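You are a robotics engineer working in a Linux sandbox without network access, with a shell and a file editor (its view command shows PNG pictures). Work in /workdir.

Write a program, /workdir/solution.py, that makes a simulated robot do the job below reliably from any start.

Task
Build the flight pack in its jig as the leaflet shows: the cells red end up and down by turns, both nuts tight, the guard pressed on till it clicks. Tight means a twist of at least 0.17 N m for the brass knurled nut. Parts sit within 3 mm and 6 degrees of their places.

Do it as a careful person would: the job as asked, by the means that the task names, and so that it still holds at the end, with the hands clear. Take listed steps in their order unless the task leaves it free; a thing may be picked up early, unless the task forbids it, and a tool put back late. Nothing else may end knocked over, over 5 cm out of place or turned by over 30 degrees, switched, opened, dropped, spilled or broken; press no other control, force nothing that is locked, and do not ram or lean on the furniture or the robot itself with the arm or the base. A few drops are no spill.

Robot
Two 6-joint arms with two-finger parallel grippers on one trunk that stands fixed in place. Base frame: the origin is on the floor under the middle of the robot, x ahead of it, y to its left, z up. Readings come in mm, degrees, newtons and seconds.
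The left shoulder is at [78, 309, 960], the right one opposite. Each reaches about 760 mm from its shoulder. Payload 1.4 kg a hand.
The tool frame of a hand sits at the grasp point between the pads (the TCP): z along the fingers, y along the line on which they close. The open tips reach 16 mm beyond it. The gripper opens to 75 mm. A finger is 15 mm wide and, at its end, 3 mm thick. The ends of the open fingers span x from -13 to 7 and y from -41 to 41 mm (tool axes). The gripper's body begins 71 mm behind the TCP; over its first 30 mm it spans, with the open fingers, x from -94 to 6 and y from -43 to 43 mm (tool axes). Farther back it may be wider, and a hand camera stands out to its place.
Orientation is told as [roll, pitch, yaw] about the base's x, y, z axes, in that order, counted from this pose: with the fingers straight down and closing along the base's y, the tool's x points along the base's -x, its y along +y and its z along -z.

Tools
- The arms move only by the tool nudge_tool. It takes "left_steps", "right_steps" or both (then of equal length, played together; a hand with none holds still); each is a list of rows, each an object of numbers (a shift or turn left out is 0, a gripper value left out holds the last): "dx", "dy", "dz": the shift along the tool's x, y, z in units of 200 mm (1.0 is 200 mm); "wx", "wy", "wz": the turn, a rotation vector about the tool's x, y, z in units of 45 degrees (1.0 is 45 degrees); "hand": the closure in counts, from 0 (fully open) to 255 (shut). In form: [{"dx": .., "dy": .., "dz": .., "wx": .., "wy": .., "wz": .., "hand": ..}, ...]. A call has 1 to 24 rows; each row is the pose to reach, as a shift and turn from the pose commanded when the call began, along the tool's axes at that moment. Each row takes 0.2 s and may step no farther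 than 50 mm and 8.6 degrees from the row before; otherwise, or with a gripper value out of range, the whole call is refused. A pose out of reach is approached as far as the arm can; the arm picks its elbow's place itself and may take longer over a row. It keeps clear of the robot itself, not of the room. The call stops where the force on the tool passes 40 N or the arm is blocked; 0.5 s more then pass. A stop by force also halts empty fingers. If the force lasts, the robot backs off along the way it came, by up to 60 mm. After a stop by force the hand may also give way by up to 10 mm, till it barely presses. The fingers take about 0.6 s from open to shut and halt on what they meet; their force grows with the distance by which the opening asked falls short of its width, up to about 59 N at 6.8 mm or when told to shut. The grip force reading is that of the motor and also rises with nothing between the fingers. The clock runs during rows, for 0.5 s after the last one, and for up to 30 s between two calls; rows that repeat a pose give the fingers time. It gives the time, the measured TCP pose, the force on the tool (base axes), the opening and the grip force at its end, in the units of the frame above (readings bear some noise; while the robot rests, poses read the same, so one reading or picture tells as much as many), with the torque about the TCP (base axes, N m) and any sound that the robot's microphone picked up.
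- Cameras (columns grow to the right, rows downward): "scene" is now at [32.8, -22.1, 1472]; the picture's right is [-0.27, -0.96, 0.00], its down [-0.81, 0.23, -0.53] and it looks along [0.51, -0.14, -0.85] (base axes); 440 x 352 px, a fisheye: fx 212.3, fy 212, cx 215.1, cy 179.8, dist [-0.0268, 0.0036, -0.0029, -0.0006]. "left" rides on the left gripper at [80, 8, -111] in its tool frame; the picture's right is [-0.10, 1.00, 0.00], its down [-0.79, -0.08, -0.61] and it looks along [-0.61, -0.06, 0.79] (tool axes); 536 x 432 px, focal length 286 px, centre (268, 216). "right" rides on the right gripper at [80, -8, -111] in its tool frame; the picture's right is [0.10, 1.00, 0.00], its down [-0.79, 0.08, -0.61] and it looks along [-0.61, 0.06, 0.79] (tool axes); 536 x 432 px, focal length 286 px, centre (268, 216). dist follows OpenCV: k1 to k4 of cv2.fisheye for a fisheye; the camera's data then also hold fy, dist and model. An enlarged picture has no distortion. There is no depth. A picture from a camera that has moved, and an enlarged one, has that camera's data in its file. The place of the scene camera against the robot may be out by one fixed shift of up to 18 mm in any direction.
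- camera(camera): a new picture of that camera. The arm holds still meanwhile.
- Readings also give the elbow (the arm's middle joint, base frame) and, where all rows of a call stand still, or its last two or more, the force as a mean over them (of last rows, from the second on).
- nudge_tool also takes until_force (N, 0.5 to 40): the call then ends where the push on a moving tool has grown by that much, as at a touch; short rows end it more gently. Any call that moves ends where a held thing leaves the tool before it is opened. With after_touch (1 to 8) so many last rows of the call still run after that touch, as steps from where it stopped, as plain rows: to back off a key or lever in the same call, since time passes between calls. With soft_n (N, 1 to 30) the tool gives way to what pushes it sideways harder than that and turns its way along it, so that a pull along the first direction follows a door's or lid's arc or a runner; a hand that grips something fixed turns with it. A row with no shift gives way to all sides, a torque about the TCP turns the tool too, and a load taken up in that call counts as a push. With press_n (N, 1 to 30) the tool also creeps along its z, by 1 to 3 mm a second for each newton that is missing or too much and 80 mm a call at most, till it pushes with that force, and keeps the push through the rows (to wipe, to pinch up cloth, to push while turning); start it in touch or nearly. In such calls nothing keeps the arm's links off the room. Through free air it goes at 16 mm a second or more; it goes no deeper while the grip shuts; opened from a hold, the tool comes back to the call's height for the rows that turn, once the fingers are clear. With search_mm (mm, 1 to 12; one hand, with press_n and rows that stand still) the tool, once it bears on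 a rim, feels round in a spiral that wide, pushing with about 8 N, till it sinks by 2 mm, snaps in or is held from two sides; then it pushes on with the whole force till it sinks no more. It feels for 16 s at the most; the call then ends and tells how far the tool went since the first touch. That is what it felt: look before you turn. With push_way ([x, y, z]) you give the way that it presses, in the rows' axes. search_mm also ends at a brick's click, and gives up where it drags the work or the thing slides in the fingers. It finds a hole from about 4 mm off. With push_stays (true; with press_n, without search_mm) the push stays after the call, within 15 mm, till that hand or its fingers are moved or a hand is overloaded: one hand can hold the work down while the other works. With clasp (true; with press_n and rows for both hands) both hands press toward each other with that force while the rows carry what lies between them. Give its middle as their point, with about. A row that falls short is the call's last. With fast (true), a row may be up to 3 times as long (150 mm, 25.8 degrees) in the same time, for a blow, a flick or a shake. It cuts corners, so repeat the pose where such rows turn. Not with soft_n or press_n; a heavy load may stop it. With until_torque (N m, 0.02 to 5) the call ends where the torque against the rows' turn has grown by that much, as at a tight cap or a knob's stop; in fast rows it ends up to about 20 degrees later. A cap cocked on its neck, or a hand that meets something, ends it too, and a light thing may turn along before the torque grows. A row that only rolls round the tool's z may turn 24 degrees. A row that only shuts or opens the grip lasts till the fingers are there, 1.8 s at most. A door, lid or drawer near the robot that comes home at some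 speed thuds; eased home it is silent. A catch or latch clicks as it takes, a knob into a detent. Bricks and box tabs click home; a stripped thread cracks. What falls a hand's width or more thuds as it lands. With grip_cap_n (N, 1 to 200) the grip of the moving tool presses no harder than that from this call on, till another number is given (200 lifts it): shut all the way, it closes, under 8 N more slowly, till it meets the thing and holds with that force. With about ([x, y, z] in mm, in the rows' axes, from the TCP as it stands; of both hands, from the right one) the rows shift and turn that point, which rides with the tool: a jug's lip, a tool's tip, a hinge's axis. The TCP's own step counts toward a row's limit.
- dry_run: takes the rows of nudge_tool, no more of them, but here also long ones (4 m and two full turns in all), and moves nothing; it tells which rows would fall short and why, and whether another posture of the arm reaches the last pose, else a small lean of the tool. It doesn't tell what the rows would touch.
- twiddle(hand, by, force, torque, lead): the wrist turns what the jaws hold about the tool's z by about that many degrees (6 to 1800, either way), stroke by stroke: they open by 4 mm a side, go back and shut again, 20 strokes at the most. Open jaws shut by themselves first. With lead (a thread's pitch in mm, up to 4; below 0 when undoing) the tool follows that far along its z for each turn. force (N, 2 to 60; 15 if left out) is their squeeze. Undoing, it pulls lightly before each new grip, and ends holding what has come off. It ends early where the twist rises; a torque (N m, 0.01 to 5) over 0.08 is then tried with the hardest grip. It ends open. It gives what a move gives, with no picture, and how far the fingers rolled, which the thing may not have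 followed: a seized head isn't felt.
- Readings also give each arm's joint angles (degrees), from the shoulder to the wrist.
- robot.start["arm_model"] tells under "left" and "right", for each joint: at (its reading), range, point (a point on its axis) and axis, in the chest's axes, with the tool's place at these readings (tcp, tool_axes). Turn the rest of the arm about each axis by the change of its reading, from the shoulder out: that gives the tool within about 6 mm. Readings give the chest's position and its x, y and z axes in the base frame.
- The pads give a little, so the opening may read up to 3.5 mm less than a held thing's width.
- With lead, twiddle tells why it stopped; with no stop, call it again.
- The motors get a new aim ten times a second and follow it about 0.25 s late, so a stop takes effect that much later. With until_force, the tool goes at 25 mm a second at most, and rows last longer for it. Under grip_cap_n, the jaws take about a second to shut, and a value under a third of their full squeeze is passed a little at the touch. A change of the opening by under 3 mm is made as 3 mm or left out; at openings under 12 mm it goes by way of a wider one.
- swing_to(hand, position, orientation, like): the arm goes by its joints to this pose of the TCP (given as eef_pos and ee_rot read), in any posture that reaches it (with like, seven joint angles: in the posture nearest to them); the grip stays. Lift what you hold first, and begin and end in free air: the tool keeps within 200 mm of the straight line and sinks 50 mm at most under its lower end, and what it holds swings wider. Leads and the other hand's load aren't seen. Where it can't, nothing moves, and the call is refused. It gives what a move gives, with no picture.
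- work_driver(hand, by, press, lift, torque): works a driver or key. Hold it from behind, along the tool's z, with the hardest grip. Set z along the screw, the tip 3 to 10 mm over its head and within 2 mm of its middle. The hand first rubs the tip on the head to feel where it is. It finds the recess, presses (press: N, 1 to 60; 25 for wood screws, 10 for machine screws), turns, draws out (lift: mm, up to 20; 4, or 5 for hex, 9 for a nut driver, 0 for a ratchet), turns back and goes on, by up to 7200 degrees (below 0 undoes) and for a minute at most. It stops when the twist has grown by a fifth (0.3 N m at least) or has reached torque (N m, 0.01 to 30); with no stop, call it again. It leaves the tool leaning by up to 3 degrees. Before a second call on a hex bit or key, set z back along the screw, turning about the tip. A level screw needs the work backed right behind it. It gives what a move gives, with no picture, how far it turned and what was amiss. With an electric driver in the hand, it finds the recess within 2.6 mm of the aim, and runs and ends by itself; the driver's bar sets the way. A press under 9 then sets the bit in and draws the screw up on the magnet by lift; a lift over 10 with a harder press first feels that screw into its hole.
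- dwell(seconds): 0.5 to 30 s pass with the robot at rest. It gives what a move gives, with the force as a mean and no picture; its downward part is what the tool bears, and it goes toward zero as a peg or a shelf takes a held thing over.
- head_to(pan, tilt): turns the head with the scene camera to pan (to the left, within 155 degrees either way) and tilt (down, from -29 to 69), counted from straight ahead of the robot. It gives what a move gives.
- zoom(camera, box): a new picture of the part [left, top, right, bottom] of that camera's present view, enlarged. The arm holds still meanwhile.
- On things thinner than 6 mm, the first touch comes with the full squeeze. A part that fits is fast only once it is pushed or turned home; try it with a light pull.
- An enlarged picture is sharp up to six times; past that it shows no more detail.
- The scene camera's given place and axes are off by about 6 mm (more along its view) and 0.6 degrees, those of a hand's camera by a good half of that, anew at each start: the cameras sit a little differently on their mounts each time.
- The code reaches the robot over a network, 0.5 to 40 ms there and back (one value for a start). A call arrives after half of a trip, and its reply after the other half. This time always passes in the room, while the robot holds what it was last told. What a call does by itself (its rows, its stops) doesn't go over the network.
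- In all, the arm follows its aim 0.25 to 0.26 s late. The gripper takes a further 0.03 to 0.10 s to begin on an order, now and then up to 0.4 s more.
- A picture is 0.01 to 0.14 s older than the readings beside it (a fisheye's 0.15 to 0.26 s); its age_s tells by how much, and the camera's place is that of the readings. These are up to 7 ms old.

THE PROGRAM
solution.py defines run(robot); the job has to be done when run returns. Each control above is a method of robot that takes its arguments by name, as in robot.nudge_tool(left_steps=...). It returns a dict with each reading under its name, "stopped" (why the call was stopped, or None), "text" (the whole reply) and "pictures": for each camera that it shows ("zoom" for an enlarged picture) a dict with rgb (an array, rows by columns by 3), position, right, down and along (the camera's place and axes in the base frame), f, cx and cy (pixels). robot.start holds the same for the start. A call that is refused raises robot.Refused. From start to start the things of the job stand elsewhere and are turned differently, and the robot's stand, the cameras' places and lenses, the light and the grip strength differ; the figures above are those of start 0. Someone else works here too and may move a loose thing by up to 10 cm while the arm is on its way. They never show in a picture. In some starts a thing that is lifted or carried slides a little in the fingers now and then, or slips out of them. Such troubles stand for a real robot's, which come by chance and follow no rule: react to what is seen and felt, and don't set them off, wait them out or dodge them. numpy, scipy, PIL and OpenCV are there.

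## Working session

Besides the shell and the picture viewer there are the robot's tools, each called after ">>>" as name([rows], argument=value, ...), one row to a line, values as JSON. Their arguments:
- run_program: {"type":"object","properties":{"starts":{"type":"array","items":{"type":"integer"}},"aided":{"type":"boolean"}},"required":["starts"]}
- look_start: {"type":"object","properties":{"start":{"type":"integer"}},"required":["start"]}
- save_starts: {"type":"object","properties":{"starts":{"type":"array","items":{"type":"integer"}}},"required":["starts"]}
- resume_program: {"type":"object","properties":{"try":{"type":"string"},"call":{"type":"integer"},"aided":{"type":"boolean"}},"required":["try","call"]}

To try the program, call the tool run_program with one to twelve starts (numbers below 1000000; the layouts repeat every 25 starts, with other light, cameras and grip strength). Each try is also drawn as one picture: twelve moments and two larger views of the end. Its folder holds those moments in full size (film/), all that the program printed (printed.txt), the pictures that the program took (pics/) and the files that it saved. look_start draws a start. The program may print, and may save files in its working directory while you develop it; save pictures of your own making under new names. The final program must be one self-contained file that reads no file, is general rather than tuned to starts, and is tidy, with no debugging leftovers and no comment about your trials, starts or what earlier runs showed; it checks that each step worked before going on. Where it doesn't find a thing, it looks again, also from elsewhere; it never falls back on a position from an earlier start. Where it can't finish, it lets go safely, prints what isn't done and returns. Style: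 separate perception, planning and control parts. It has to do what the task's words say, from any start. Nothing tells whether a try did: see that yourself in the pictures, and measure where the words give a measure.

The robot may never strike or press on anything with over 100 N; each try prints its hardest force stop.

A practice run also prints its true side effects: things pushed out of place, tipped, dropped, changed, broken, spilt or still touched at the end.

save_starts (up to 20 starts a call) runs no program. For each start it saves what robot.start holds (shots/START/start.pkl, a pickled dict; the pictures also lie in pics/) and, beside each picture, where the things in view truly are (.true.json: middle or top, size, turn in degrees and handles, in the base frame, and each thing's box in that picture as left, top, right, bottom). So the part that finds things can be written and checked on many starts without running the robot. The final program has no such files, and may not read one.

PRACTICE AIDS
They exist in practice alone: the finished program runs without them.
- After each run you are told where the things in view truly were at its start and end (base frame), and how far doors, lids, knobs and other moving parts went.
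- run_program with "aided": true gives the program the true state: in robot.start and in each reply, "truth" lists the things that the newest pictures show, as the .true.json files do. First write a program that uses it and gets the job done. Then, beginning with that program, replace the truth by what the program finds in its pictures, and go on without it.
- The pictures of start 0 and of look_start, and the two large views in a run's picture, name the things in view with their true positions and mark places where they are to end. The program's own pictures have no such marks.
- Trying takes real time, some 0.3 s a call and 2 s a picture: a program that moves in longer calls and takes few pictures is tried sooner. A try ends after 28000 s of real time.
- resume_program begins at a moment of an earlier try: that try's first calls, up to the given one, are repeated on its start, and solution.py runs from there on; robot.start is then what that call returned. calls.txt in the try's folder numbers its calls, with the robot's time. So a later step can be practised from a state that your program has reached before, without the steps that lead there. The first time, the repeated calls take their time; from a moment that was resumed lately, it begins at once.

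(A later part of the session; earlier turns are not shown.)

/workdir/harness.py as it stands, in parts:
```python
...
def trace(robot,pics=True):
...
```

>>> run_program(starts=[0,2,3,4], aided=true)

```text
start 0: the program ran to its end; ended at 1478 s after 990 calls; force stops 0; side effects: none; picture: runs/037_start0/film.png
truly, at the start (base frame, mm): cell shell middle [411.0, -316.0, 786.0], turned 96.0 degrees; lithium cell middle [513.0, 129.0, 776.0], turned -90.0 degrees; lithium cell middle [513.0, 181.0, 776.0], turned -90.0 degrees; lithium cell middle [569.0, 77.0, 776.0], turned -90.0 degrees; lithium cell middle [569.0, 181.0, 776.0], turned -90.0 degrees; lithium cell middle [513.0, 77.0, 776.0], turned -90.0 degrees; lithium cell middle [569.0, 129.0, 776.0], turned -90.0 degrees; orange spacer frame middle [402.0, -46.0, 745.0], turned -87.0 degrees; green contact board middle [487.0, -206.0, 750.0], turned 141.0 degrees; blue pack cover middle [651.0, -376.0, 745.0], turned 93.0 degrees; brass knurled nut middle [447.0, 56.0, 746.0], turned -110.0 degrees; brass knurled nut middle [448.0, 130.0, 746.0], turned -80.0 degrees; red connector guard middle [413.0, 94.0, 747.0], turned 115.0 degrees
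truly, at the end (base frame, mm): cell shell middle [561.0, -106.0, 792.0], turned -90.0 degrees; lithium cell middle [562.0, -95.0, 782.0], turned -69.0 degrees; lithium cell middle [444.0, -404.0, 772.0], turned -158.0 degrees; lithium cell middle [562.0, -138.0, 782.0], turned -160.0 degrees; lithium cell middle [569.0, 181.0, 776.0], turned -90.0 degrees; lithium cell middle [561.0, -52.0, 782.0], turned -69.0 degrees; lithium cell middle [569.0, 129.0, 776.0], turned -90.0 degrees; orange spacer frame middle [402.0, -46.0, 745.0], turned -87.0 degrees; green contact board middle [487.0, -206.0, 750.0], turned 141.0 degrees; blue pack cover middle [651.0, -376.0, 745.0], turned 93.0 degrees; brass knurled nut middle [447.0, 56.0, 746.0], turned -110.0 degrees; brass knurled nut middle [448.0, 130.0, 746.0], turned -80.0 degrees; red connector guard middle [413.0, 94.0, 747.0], turned 115.0 degrees
cell: the cell sits badly in the fingers
cell: the cell sits badly in the fingers
cell: the cell sits badly in the fingers
cell: the cell sits badly in the fingers
cell: the cell sits badly in the fingers
cell: no clear way for the arm
cell: the cell sits badly in the fingers
Stopped: the cell could not be finished
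Not done: cell not fitted, cell not fitted, cell not fitted, spacer not fitted, board not fitted, cover not fitted, nut not fitted, nut not fitted, guard not fitted, nuts not tight
calls 990 t 1477.6 real 2659

start 2: the program ran to its end; ended at 2048 s after 1424 calls; force stops 0; side effects: none; picture: runs/037_start2/film.png
truly, at the start (base frame, mm): cell shell middle [438.0, -232.0, 786.0], turned -96.0 degrees; lithium cell middle [513.0, 271.0, 776.0], turned -90.0 degrees; lithium cell middle [513.0, 323.0, 776.0], turned -90.0 degrees; lithium cell middle [569.0, 219.0, 776.0], turned -90.0 degrees; lithium cell middle [569.0, 323.0, 776.0], turned -90.0 degrees; lithium cell middle [513.0, 219.0, 776.0], turned -90.0 degrees; lithium cell middle [569.0, 271.0, 776.0], turned -90.0 degrees; orange spacer frame middle [489.0, -83.0, 745.0], turned -80.0 degrees; green contact board middle [640.0, -257.0, 760.0], turned -86.0 degrees; blue pack cover middle [628.0, -198.0, 745.0], turned -86.0 degrees; brass knurled nut middle [514.0, 117.0, 746.0], turned -71.0 degrees; brass knurled nut middle [449.0, 272.0, 746.0], turned -89.0 degrees; red connector guard middle [408.0, 227.0, 747.0], turned -143.0 degrees
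truly, at the end (base frame, mm): cell shell middle [562.0, 35.0, 792.0], turned -90.0 degrees; lithium cell middle [562.0, 89.0, 782.0], turned -140.0 degrees; lithium cell middle [562.0, 67.0, 782.0], turned -109.0 degrees; lithium cell middle [562.0, 46.0, 782.0], turned -59.0 degrees; lithium cell middle [489.0, 384.0, 772.0], turned -134.0 degrees; lithium cell middle [562.0, 3.0, 782.0], turned -89.0 degrees; lithium cell middle [480.0, 74.0, 772.0], turned -69.0 degrees; orange spacer frame middle [489.0, -83.0, 745.0], turned -80.0 degrees; green contact board middle [640.0, -257.0, 760.0], turned -86.0 degrees; blue pack cover middle [628.0, -198.0, 745.0], turned -86.0 degrees; brass knurled nut middle [549.0, 414.0, 746.0], turned -16.0 degrees
cell: the cell sits badly in the fingers
cell: the cell sits badly in the fingers
cell: the cell sits badly in the fingers
cell: the cell sits badly in the fingers
cell: the cell sits badly in the fingers
cell: the cell sits badly in the fingers
cell: the cell sits badly in the fingers
cell: the cell sits badly in the fingers
cell: the cell sits badly in the fingers
cell: no clear way for the arm
cell: the cell sits badly in the fingers
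Stopped: the cell could not be finished
Not done: cell not fitted, cell not fitted, spacer not fitted, board not fitted, cover not fitted, nut not fitted, nut not fitted, guard not fitted, nuts not tight
calls 1424 t 2048.1 real 3801

start 3: the program ran to its end; ended at 3754 s after 2326 calls; force stops 0; side effects: none; picture: runs/037_start3/film.png
truly, at the start (base frame, mm): cell shell middle [425.0, -314.0, 786.0], turned -88.0 degrees; lithium cell middle [513.0, 200.0, 776.0], turned -90.0 degrees; lithium cell middle [513.0, 252.0, 776.0], turned -90.0 degrees; lithium cell middle [569.0, 148.0, 776.0], turned -90.0 degrees; lithium cell middle [569.0, 252.0, 776.0], turned -90.0 degrees; lithium cell middle [513.0, 148.0, 776.0], turned -90.0 degrees; lithium cell middle [569.0, 200.0, 776.0], turned -90.0 degrees; orange spacer frame middle [491.0, -242.0, 745.0], turned -92.0 degrees; green contact board middle [429.0, -66.0, 750.0], turned 109.0 degrees; blue pack cover middle [679.0, -331.0, 745.0], turned -90.0 degrees; brass knurled nut middle [464.0, 68.0, 746.0], turned -56.0 degrees; brass knurled nut middle [452.0, 262.0, 746.0], turned 100.0 degrees; red connector guard middle [505.0, 340.0, 747.0], turned 55.0 degrees
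truly, at the end (base frame, mm): cell shell middle [561.0, -35.0, 792.0], turned -90.0 degrees; lithium cell middle [560.0, -24.0, 782.0], turned -149.0 degrees; lithium cell middle [561.0, -2.0, 782.0], turned -100.0 degrees; lithium cell middle [561.0, -67.0, 782.0], turned -162.0 degrees; lithium cell middle [561.0, -88.0, 782.0], turned -100.0 degrees; lithium cell middle [561.0, 19.0, 782.0], turned -66.0 degrees; lithium cell middle [561.0, -45.0, 782.0], turned 69.0 degrees; orange spacer frame middle [560.0, -35.0, 806.0], turned -90.0 degrees; green contact board middle [561.0, -35.0, 825.0], turned -90.0 degrees; blue pack cover middle [561.0, -35.0, 822.0], turned -90.0 degrees; brass knurled nut middle [560.0, 40.0, 834.0], turned 63.0 degrees; brass knurled nut middle [561.0, -110.0, 833.0], turned 88.0 degrees
cell: the cell is not where it should be
cell: the cell is not where it should be
cell: the cell is not where it should be
cell: the cell is not where it should be
cell: the cell is not where it should be
cell: the cell sits badly in the fingers
board: the board was missed
board: the board was missed
board: the board was missed
board: the board was missed
nut: the nut is not between the fingers
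nut: the nut is not between the fingers
nut: the nut is not between the fingers
nut: the right arm did not get where it was sent
nut: the right arm did not get where it was sent
nut: the nut is not between the fingers
nut: the nut is not where it should be
nut: the left arm did not get where it was sent
nut: the nut is not where it should be
nut: the left arm did not get where it was sent
nut: the nut is not between the fingers
nut: the left arm did not get where it was sent
nut: the left arm did not get where it was sent
nut: the nut is not between the fingers
nut: the right arm did not get where it was sent
nut: the nut is not where it should be
nut: the right arm did not get where it was sent
nut: the nut is not between the fingers
nut: the right arm did not get where it was sent
nut: the nut is not between the fingers
nut: the left arm did not get where it was sent
nut: the nut is not between the fingers
nut: the left arm did not get where it was sent
nut: the nut is not between the fingers
nut: the left arm did not get where it was sent
nut: the nut is not between the fingers
nut: the left arm did not get where it was sent
nut: the nut is not between the fingers
nut: the left arm did not get where it was sent
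nut: the nut is not between the fingers
nut: the left arm did not get where it was sent
nut: the nut is not between the fingers
nut: the left arm did not get where it was sent
nut: the nut is not between the fingers
Stopped: the nut could not be finished
Not done: guard not fitted, nuts not tight
calls 2326 t 3753.7 real 6086

start 4: the program ran to its end; ended at 1053 s after 789 calls; force stops 0; side effects: none; picture: runs/037_start4/film.png
truly, at the start (base frame, mm): cell shell middle [407.0, 2.0, 786.0], turned -111.0 degrees; lithium cell middle [478.0, 376.0, 776.0], turned -90.0 degrees; lithium cell middle [478.0, 428.0, 776.0], turned -90.0 degrees; lithium cell middle [534.0, 324.0, 776.0], turned -90.0 degrees; lithium cell middle [534.0, 428.0, 776.0], turned -90.0 degrees; lithium cell middle [478.0, 324.0, 776.0], turned -90.0 degrees; lithium cell middle [534.0, 376.0, 776.0], turned -90.0 degrees; orange spacer frame middle [456.0, -99.0, 745.0], turned -90.0 degrees; green contact board middle [629.0, -110.0, 750.0], turned 97.0 degrees; blue pack cover middle [561.0, -153.0, 745.0], turned -109.0 degrees; brass knurled nut middle [451.0, 258.0, 746.0], turned -135.0 degrees; brass knurled nut middle [389.0, 353.0, 746.0], turned -113.0 degrees; red connector guard middle [409.0, 451.0, 747.0], turned -115.0 degrees
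truly, at the end (base frame, mm): cell shell middle [526.0, 141.0, 792.0], turned -90.0 degrees; lithium cell middle [526.0, 195.0, 782.0], turned 42.0 degrees; lithium cell middle [527.0, 173.0, 782.0], turned -121.0 degrees; lithium cell middle [526.0, 152.0, 782.0], turned 100.0 degrees; lithium cell middle [527.0, 130.0, 782.0], turned -121.0 degrees; lithium cell middle [527.0, 109.0, 782.0], turned -140.0 degrees; lithium cell middle [527.0, 87.0, 782.0], turned -110.0 degrees; orange spacer frame middle [527.0, 141.0, 806.0], turned -90.0 degrees; green contact board middle [672.0, -167.0, 750.0], turned 78.0 degrees; blue pack cover middle [561.0, -153.0, 745.0], turned -109.0 degrees; brass knurled nut middle [451.0, 258.0, 746.0], turned -135.0 degrees
board: the right arm did not get where it was sent
board: the board was missed
board: the right arm did not get where it was sent
board: the right arm did not get where it was sent
board: the right arm did not get where it was sent
board: the right arm did not get where it was sent
board: the right arm did not get where it was sent
board: the right arm did not get where it was sent
board: the right arm did not get where it was sent
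board: the right arm did not get where it was sent
board: no clear way for the arm
board: the right arm did not get where it was sent
board: no clear way for the arm
board: the right arm did not get where it was sent
board: the right arm did not get where it was sent
board: no clear way for the arm
Stopped: the board could not be finished
Not done: board not fitted, cover not fitted, nut not fitted, nut not fitted, guard not fitted, nuts not tight
calls 789 t 1035.6 real 2123
```

```bash
cd /workdir
grep -v "^observe" runs/037_start0/trace.txt | cut -c1-200 | head -90
```

```text
take_stock [9-16 t14] 16 ['shell[422, -322, 787] y96 t0', 'board[498, -210, 750] y141 t0', 'spacer[411, -49, 745] y93 t0', 'cover[666, -380, 745] y93 t0', 'nut[456, 54, 747] y0 t0', 'nut[457, 129, 747
place_camera [18-20 t41] 0.86/189 [-1.9 1.6 8.6 -0.3 -0.1 -0.1]
place_hand [20-21 t41] 0.85/886 [0.9 2.4 4.3 1.7 -1.3 3.6]
place_camera [25-27 t57] 0.96/168 [-2.0 -2.3 7.9 -0.2 -0.2 -0.1]
place_hand [27-28 t57] 0.79/1148 [2.6 2.4 0.7 -0.6 -1.5 -3.4]
== fill shell 0 ck 28
next_move [28-28 t57] shell[418, -313, 787] y96 t0 -> r 3.9 (l30 y-83 rm28 op18) (l29 y89 rm9 op18) x0 real 104
locate [30-32 t66] shell[417, -313, 786] y96 t0 T[411, -316, 786] y96 t0
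grasp [28-39 t76] shell w 26.5 miss [0.7 -0.0 -0.2 -0.1 -0.3 -0.2]
bring [41-46 t92]  [1.0 -0.0 16.3 0.1 -0.3 0.1] F [-2.6 -0.9 -1.2]
align [46-65 t101] [0.3 -0.4 0.0 -0.3 -0.2 0.0] h 6.8
swing [65-66 t104]  [-0.6 -0.8 6.7 -0.7 -0.5 0.0] F [-0.4 -0.5 0.0]
engage [46-69 t104]  [0.5 -0.3 6.4 -0.9 -0.6 -0.0] F [-0.4 -0.5 0.0]
lower [69-70 t106] True [1.6 0.9 2.0 -0.2 0.4 -0.3] F [4.7 -0.1 0.2]
slide_home [69-74 t107] True [-0.0 -0.1 0.4 -0.6 0.2 -0.1] F [-1.8 -1.8 3.0]
== fill cell 1 ck 80
next_move [80-80 t112] cell[512, 81, 789] y90 t0 -> r 2.5 (l35 y40 rm18 op18) (l35 y59 rm20 op18) x0 real 220
locate [82-85 t124] cell[512, 81, 789] y90 t0 T[513, 77, 776] y-90 t0
grasp [80-94 t134] cell w 16.9 miss [-0.2 -1.0 -0.9 0.3 -0.2 0.2]
lower [104-107 t156] True [-0.6 -0.1 33.7 -0.4 -0.1 0.1] F [-0.1 0.0 1.4]
bring [97-108 t158]  [-1.1 1.0 29.2 0.1 0.1 -0.0] F [2.6 0.7 0.1]
align [108-139 t174] [-0.2 -0.2 0.0 0.3 -0.8 0.0] h 6.5
swing [139-140 t177]  [0.7 -2.1 11.6 0.0 -2.2 0.1] F [-1.9 -1.0 0.6]
engage [108-143 t177]  [0.3 -0.6 12.4 -0.1 -2.1 -0.3] F [-1.9 -1.0 0.6]
lower [143-144 t179] True [1.5 0.4 -0.2 -0.4 -0.1 -0.2] F [-0.9 -0.4 1.0]
slide_home [143-148 t180] True [-0.1 0.1 1.0 0.3 0.4 -0.2] F [2.7 1.0 -0.9]
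back_off [154-154 t186]
back_off [154-158 t198]
take_stock [161-167 t198] 16 ['board[494, -202, 750] y141 t0', 'spacer[408, -42, 745] y-87 t0', 'cover[659, -371, 745] y92 t0', 'nut[453, 61, 747] y0 t0', 'nut[455, 136, 747] y0 t0', 'guard[418, 100, 
look_round [167-167 t198]
== fill cell 2 ck 167
next_move [167-167 t198] cell[511, 134, 789] y90 t0 -> r 4.0 (l40 y40 rm14 op18) (l40 y60 rm26 op18) x0 real 428
locate [169-172 t219] cell[511, 133, 789] y90 t0 T[513, 129, 776] y-90 t0
grasp [167-179 t226] cell w 16.9 miss [-0.4 -0.5 -0.8 0.1 -0.2 -0.1]
lower [190-193 t246] True [0.6 -0.6 33.3 -0.6 -0.2 -0.1] F [-0.2 0.3 0.9]
bring [182-194 t248]  [1.0 -2.3 22.6 -0.6 -0.2 -0.0] F [-0.9 0.5 -1.1]
align [194-217 t260] [0.1 -0.0 0.0 0.1 -0.5 -0.0] h 6.7
swing [217-218 t264]  [0.9 -1.3 14.0 -0.3 -1.3 -0.5] F [-1.7 0.5 0.5]
engage [194-221 t264]  [0.3 -0.5 14.8 -0.4 -1.3 -0.4] F [-1.7 0.5 0.5]
lower [221-223 t266] True [-0.2 -0.3 0.6 -0.1 -0.1 0.0] F [-0.1 -0.4 1.2]
slide_home [221-227 t268] True [-0.3 0.2 0.4 0.3 -0.1 -0.2] F [-0.5 -0.3 4.7]
back_off [233-233 t273]
back_off [233-237 t286]
take_stock [240-246 t286] 16 ['board[494, -202, 750] y141 t0', 'spacer[408, -42, 745] y-87 t0', 'cover[659, -371, 745] y92 t0', 'nut[453, 61, 747] y0 t0', 'nut[455, 136, 747] y0 t0', 'guard[418, 100, 
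look_round [246-246 t286]
== fill cell 3 ck 246
next_move [246-246 t286] cell[568, 82, 789] y90 t0 -> r 4.5 (l40 y40 rm10 op18) (l40 y-29 rm25 op12) x0 real 612
locate [248-251 t306] cell[568, 81, 789] y90 t0 T[569, 77, 776] y-90 t0
grasp [246-258 t313] cell w 16.9 miss [-1.2 0.1 -0.1 -0.2 -0.2 -0.1]
lower [268-271 t332] True [-0.3 0.6 35.6 -0.3 0.1 -0.1] F [-0.4 1.0 0.8]
bring [261-272 t334]  [-0.3 -0.7 25.9 -0.2 0.0 -0.0] F [-0.2 -0.5 0.0]
align [272-287 t341] [-0.2 -0.0 0.0 -0.4 0.0 -0.0] h 5.1
swing [287-288 t343]  [0.6 -1.3 15.3 -1.5 -0.1 -0.4] F [0.2 -1.2 0.2]
engage [272-291 t343]  [0.4 -0.8 15.9 -1.5 -0.2 -0.3] F [0.2 -1.2 0.2]
lower [291-293 t346] True [-0.2 -0.0 0.9 -0.1 0.3 -0.0] F [-0.1 -0.8 2.5]
slide_home [291-297 t347] True [-0.0 -0.3 0.8 0.3 -0.0 -0.4] F [-1.3 -0.7 3.3]
== fill cell 4 ck 303
next_move [303-303 t353] cell[511, 185, 790] y90 t179 -> r 8.3 (l45 y50 rm8 op18) (l45 y70 rm24 op18) x0 real 742
locate [305-308 t365] cell[511, 185, 790] y90 t179 T[513, 181, 776] y-90 t180
grasp [303-319 t378] cell w 16.9 miss [-1.3 0.3 0.4 -0.1 -0.6 -0.1]
bring [322-326] RAISED Trouble('the cell sits badly in the fingers')
back_off [326-326 t388]
swing [341-342 t410]  [-1.9 -0.5 -0.0 -0.3 0.2 0.2] F [-3.7 -2.6 2.6]
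locate [345-348 t414] cell[491, -17, 773] y137 t179 T[486, -22, 772] y-43 t180
put_down [331-348 t414]
back_off [326-350 t424]
take_stock [353-363 t424] 16 ['board[494, -202, 750] y141 t0', 'spacer[408, -42, 745] y-87 t0', 'cover[659, -371, 745] y92 t0', 'cell[492, -17, 773] y0 t179', 'nut[453, 61, 747] y0 t0', 'nut[455, 136,
look_round [363-363 t424]
== fill cell 4 ck 363
next_move [363-363 t424] cell[492, -17, 773] y0 t179 -> r 5.3 (l34 y-19 rm24 op18) (l35 y70 rm17 op18) x0 real 894
locate [365-368 t452] cell[490, -17, 773] y0 t180 T[486, -22, 772] y-43 t180
grasp [363-377 t463] cell w 17.1 miss [0.7 -0.1 1.2 0.2 -0.1 -0.2]
bring [380-385] RAISED Trouble('the cell sits badly in the fingers')
back_off [385-385 t475]
swing [399-400 t496]  [-1.7 -1.5 0.4 -0.1 0.8 -0.0] F [-2.5 -2.1 3.7]
locate [403-406 t501] cell[488, -60, 773] y58 t180 T[482, -64, 772] y15 t180
put_down [390-406 t501]
back_off [385-408 t510]
take_stock [411-421 t510] 16 ['board[494, -202, 750] y141 t0', 'spacer[408, -42, 745] y-87 t0', 'cover[659, -371, 745] y92 t0', 'cell[489, -60, 773] y0 t179', 'nut[453, 61, 747] y0 t0', 'nut[455, 136,
look_round [421-421 t510]
== fill cell 4 ck 421
next_move [421-421 t510] cell[489, -60, 773] y0 t179 -> r 6.3 (l34 y-39 rm23 op18) (l35 y70 rm17 op18) x0 real 1041
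locate [423-426 t538] cell[487, -59, 773] y0 t179 T[482, -64, 772] y15 t180
grasp [421-436 t551] cell w 16.9 miss [-0.2 -0.3 1.3 0.4 -0.0 -0.0]
bring [439-444] RAISED Trouble('the cell sits badly in the fingers')
back_off [444-444 t563]
swing [458-459 t582]  [-2.6 -1.0 0.1 -0.3 0.8 -0.1] F [-3.0 -0.8 3.0]
locate [462-465 t587] cell[490, -38, 773] y120 t180 T[484, -42, 772] y136 t180
put_down [449-465 t587]
back_off [444-467 t596]
```

```bash
cd /workdir; grep "^observe" runs/037_start*/trace.txt | awk '/worst/{split($(NF-1),a,"/"); if (a[1]<0.4) print $NF, $(NF-1), substr($1,6,10), $2}' | awk '{k=$3" "$1; c[k]++; if(c[k]<=2) print}' | head -30; echo; n=$(grep -n "== fill board" runs/037_start4/trace.txt | head -1 | cut -d: -f1); tail -n +$n runs/037_start4/trace.txt | cut -c1-210 | head -40
```

```text
nut 0.02/92 037_start0 [87-89
nut 0.02/100 037_start0 [91-93
rack 0.33/107 037_start0 [108-111
rack 0.33/108 037_start0 [112-115
cell 0.25/79 037_start0 [365-368
cell 0.30/76 037_start0 [482-485
rack 0.12/72 037_start2 [109-111
rack 0.15/71 037_start2 [112-114
nut 0.01/82 037_start2 [169-171
nut 0.02/87 037_start2 [172-174
cell 0.18/74 037_start2 [190-193
cell 0.14/71 037_start2 [194-197
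stand 0.35/43 037_start2 [749-752
shell 0.31/86 037_start3 [144-147
nut 0.02/92 037_start3 [151-153
nut 0.00/91 037_start3 [155-157
rack 0.39/122 037_start3 [176-179
rack 0.39/122 037_start3 [180-183
cell 0.12/58 037_start3 [377-380
cell 0.38/87 037_start3 [483-486
spacer 0.29/73 037_start3 [939-942
spacer 0.36/77 037_start3 [971-974
board 0.18/64 037_start3 [1220-1222
rack 0.34/83 037_start4 [155-157
cell 0.29/42 037_start4 [321-324
cell 0.26/43 037_start4 [326-329
rack 0.38/73 037_start4 [345-347

== fill board 8 ck 535
next_move [535-535 t613] board[626, -104, 750] y96 t0 VIA [388.0 81.0] r 8.1 (l29 y6 rm6 op18) (l30 y7 rm24 op18) x26 real 1266
grasp [535-541] RAISED Trouble('the right arm did not get where it was sent')
back_off [541-541 t633]
back_off [541-543 t639]
take_stock [546-554 t639] 16 ['board[626, -104, 750] y96 t0', 'cover[557, -147, 745] y-109 t0', 'nut[387, 359, 747] y0 t0', 'nut[449, 264, 747] y0 t0', 'guard[406, 457, 747] y64 t0']
look_round [554-554 t639]
== fill board 8 ck 554
next_move [554-554 t639] board[626, -104, 750] y96 t0 VIA [399.0 7.0] r 9.4 (l29 y6 rm6 op18) (l29 y-2 rm32 op18) x25 real 1332
observe [557-560 t667] board sup 0.36/33 tool [-4.1 0.4 -2.0 -0.3 0.3 0.4] part [-0.0 2.3 -3.5 -0.5 1.1 0.7] worst 0.82/69 stand
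locate [557-560 t667] board[623, -104, 750] y97 t0 T[641, -138, 750] y97 t0
observe [562-564 t671] board sup 0.89/299 tool [-0.1 -0.3 0.7 -0.0 -0.1 -0.2] part [-29.1 -10.5 -0.0 0.0 0.0 -1.1] worst 0.99/108 cover
observe [569-570 t681] board sup 0.87/129 tool [-0.2 0.9 1.0 0.0 -0.3 0.1] part [-20.6 -16.1 -0.0 0.0 0.0 -1.7] worst 1.00/46 cover
observe [573-575 t687] board sup 0.45/218 tool [-1.6 -0.4 1.4 0.4 0.4 -0.1] part [-11.7 -16.1 0.0 -0.0 -0.0 -17.7] worst 0.79/56 cover
grasp [554-576] RAISED Trouble('the board was missed')
back_off [576-576 t688]
back_off [576-582] RAISED Trouble('the right arm did not get where it was sent')
regroup [576-582] RAISED Trouble('the right arm did not get where it was sent')
back_off [582-582 t703]
back_off [582-584 t709]
take_stock [587-595 t709] 16 ['board[667, -162, 750] y78 t0', 'cover[557, -147, 745] y-109 t0', 'nut[387, 359, 747] y0 t0', 'nut[449, 264, 747] y0 t0', 'guard[406, 457, 747] y64 t0']
look_round [595-595 t709]
== fill board 8 ck 595
next_move [595-595 t709] board[667, -162, 750] y78 t0 VIA [413.0 38.0] r 11.2 (l44 y-11 rm13 op7) (l44 y5 rm36 op18) x25 real 1456
grasp [595-599] RAISED Trouble('the right arm did not get where it was sent')
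back_off [599-599 t730]
back_off [599-601 t736]
take_stock [604-612 t736] 16 ['board[667, -161, 750] y77 t0', 'cover[557, -147, 745] y-109 t0', 'nut[387, 359, 747] y0 t0', 'nut[449, 264, 747] y0 t0', 'guard[406, 457, 747] y64 t0']
look_round [612-612 t736]
== fill board 8 ck 612
next_move [612-612 t736] board[667, -161, 750] y77 t0 VIA [421.0 131.0] r 12.3 (l44 y-12 rm13 op18) (l44 y7 rm20 op18) x25 real 1507
grasp [612-616] RAISED Trouble('the right arm did not get where it was sent')
back_off [616-616 t758]
back_off [616-618 t764]
take_stock [621-629 t764] 16 ['board[667, -161, 750] y77 t0', 'cover[557, -147, 745] y-109 t0', 'nut[387, 359, 747] y0 t0', 'nut[449, 264, 747] y0 t0', 'guard[406, 457, 747] y64 t0']
look_round [629-629 t764]
== fill board 8 ck 629
next_move [629-629 t764] board[667, -161, 750] y77 t0 VIA [390.0 54.0] r 13.3 (l44 y-12 rm13 op18) (l44 y2 rm34 op18) x25 real 1571
grasp [629-633] RAISED Trouble('the right arm did not get where it was sent')
back_off [633-633 t788]
```

```bash
cd /workdir; ls; wc -l src/*.py
```

```text
__pycache__
ba.py
cal1.py
cal2.pkl
cal2.py
dev.py
dump_true.py
eng.py
fing1.py
fing2.py
harness.py
kin.py
models.py
mont.py
ortho.py
pics
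plot.py
runs
shots
solution.py
src
start0
stiff.py
t_dbg.py
t_find.py
t_hull.py
t_id.py
t_id2.py
t_plan.py
t_scene.py
verb
   143 src/a_base.py
   191 src/b_shapes.py
    10 src/c_colours.py
   111 src/d_parts.py
   279 src/e_fit.py
   142 src/f_find.py
   261 src/g_scene.py
    86 src/g_track.py
    91 src/h_kin.py
   479 src/i_plan.py
   276 src/k_arm.py
   315 src/l_hands.py
   143 src/m_job.py
  2527 total
```

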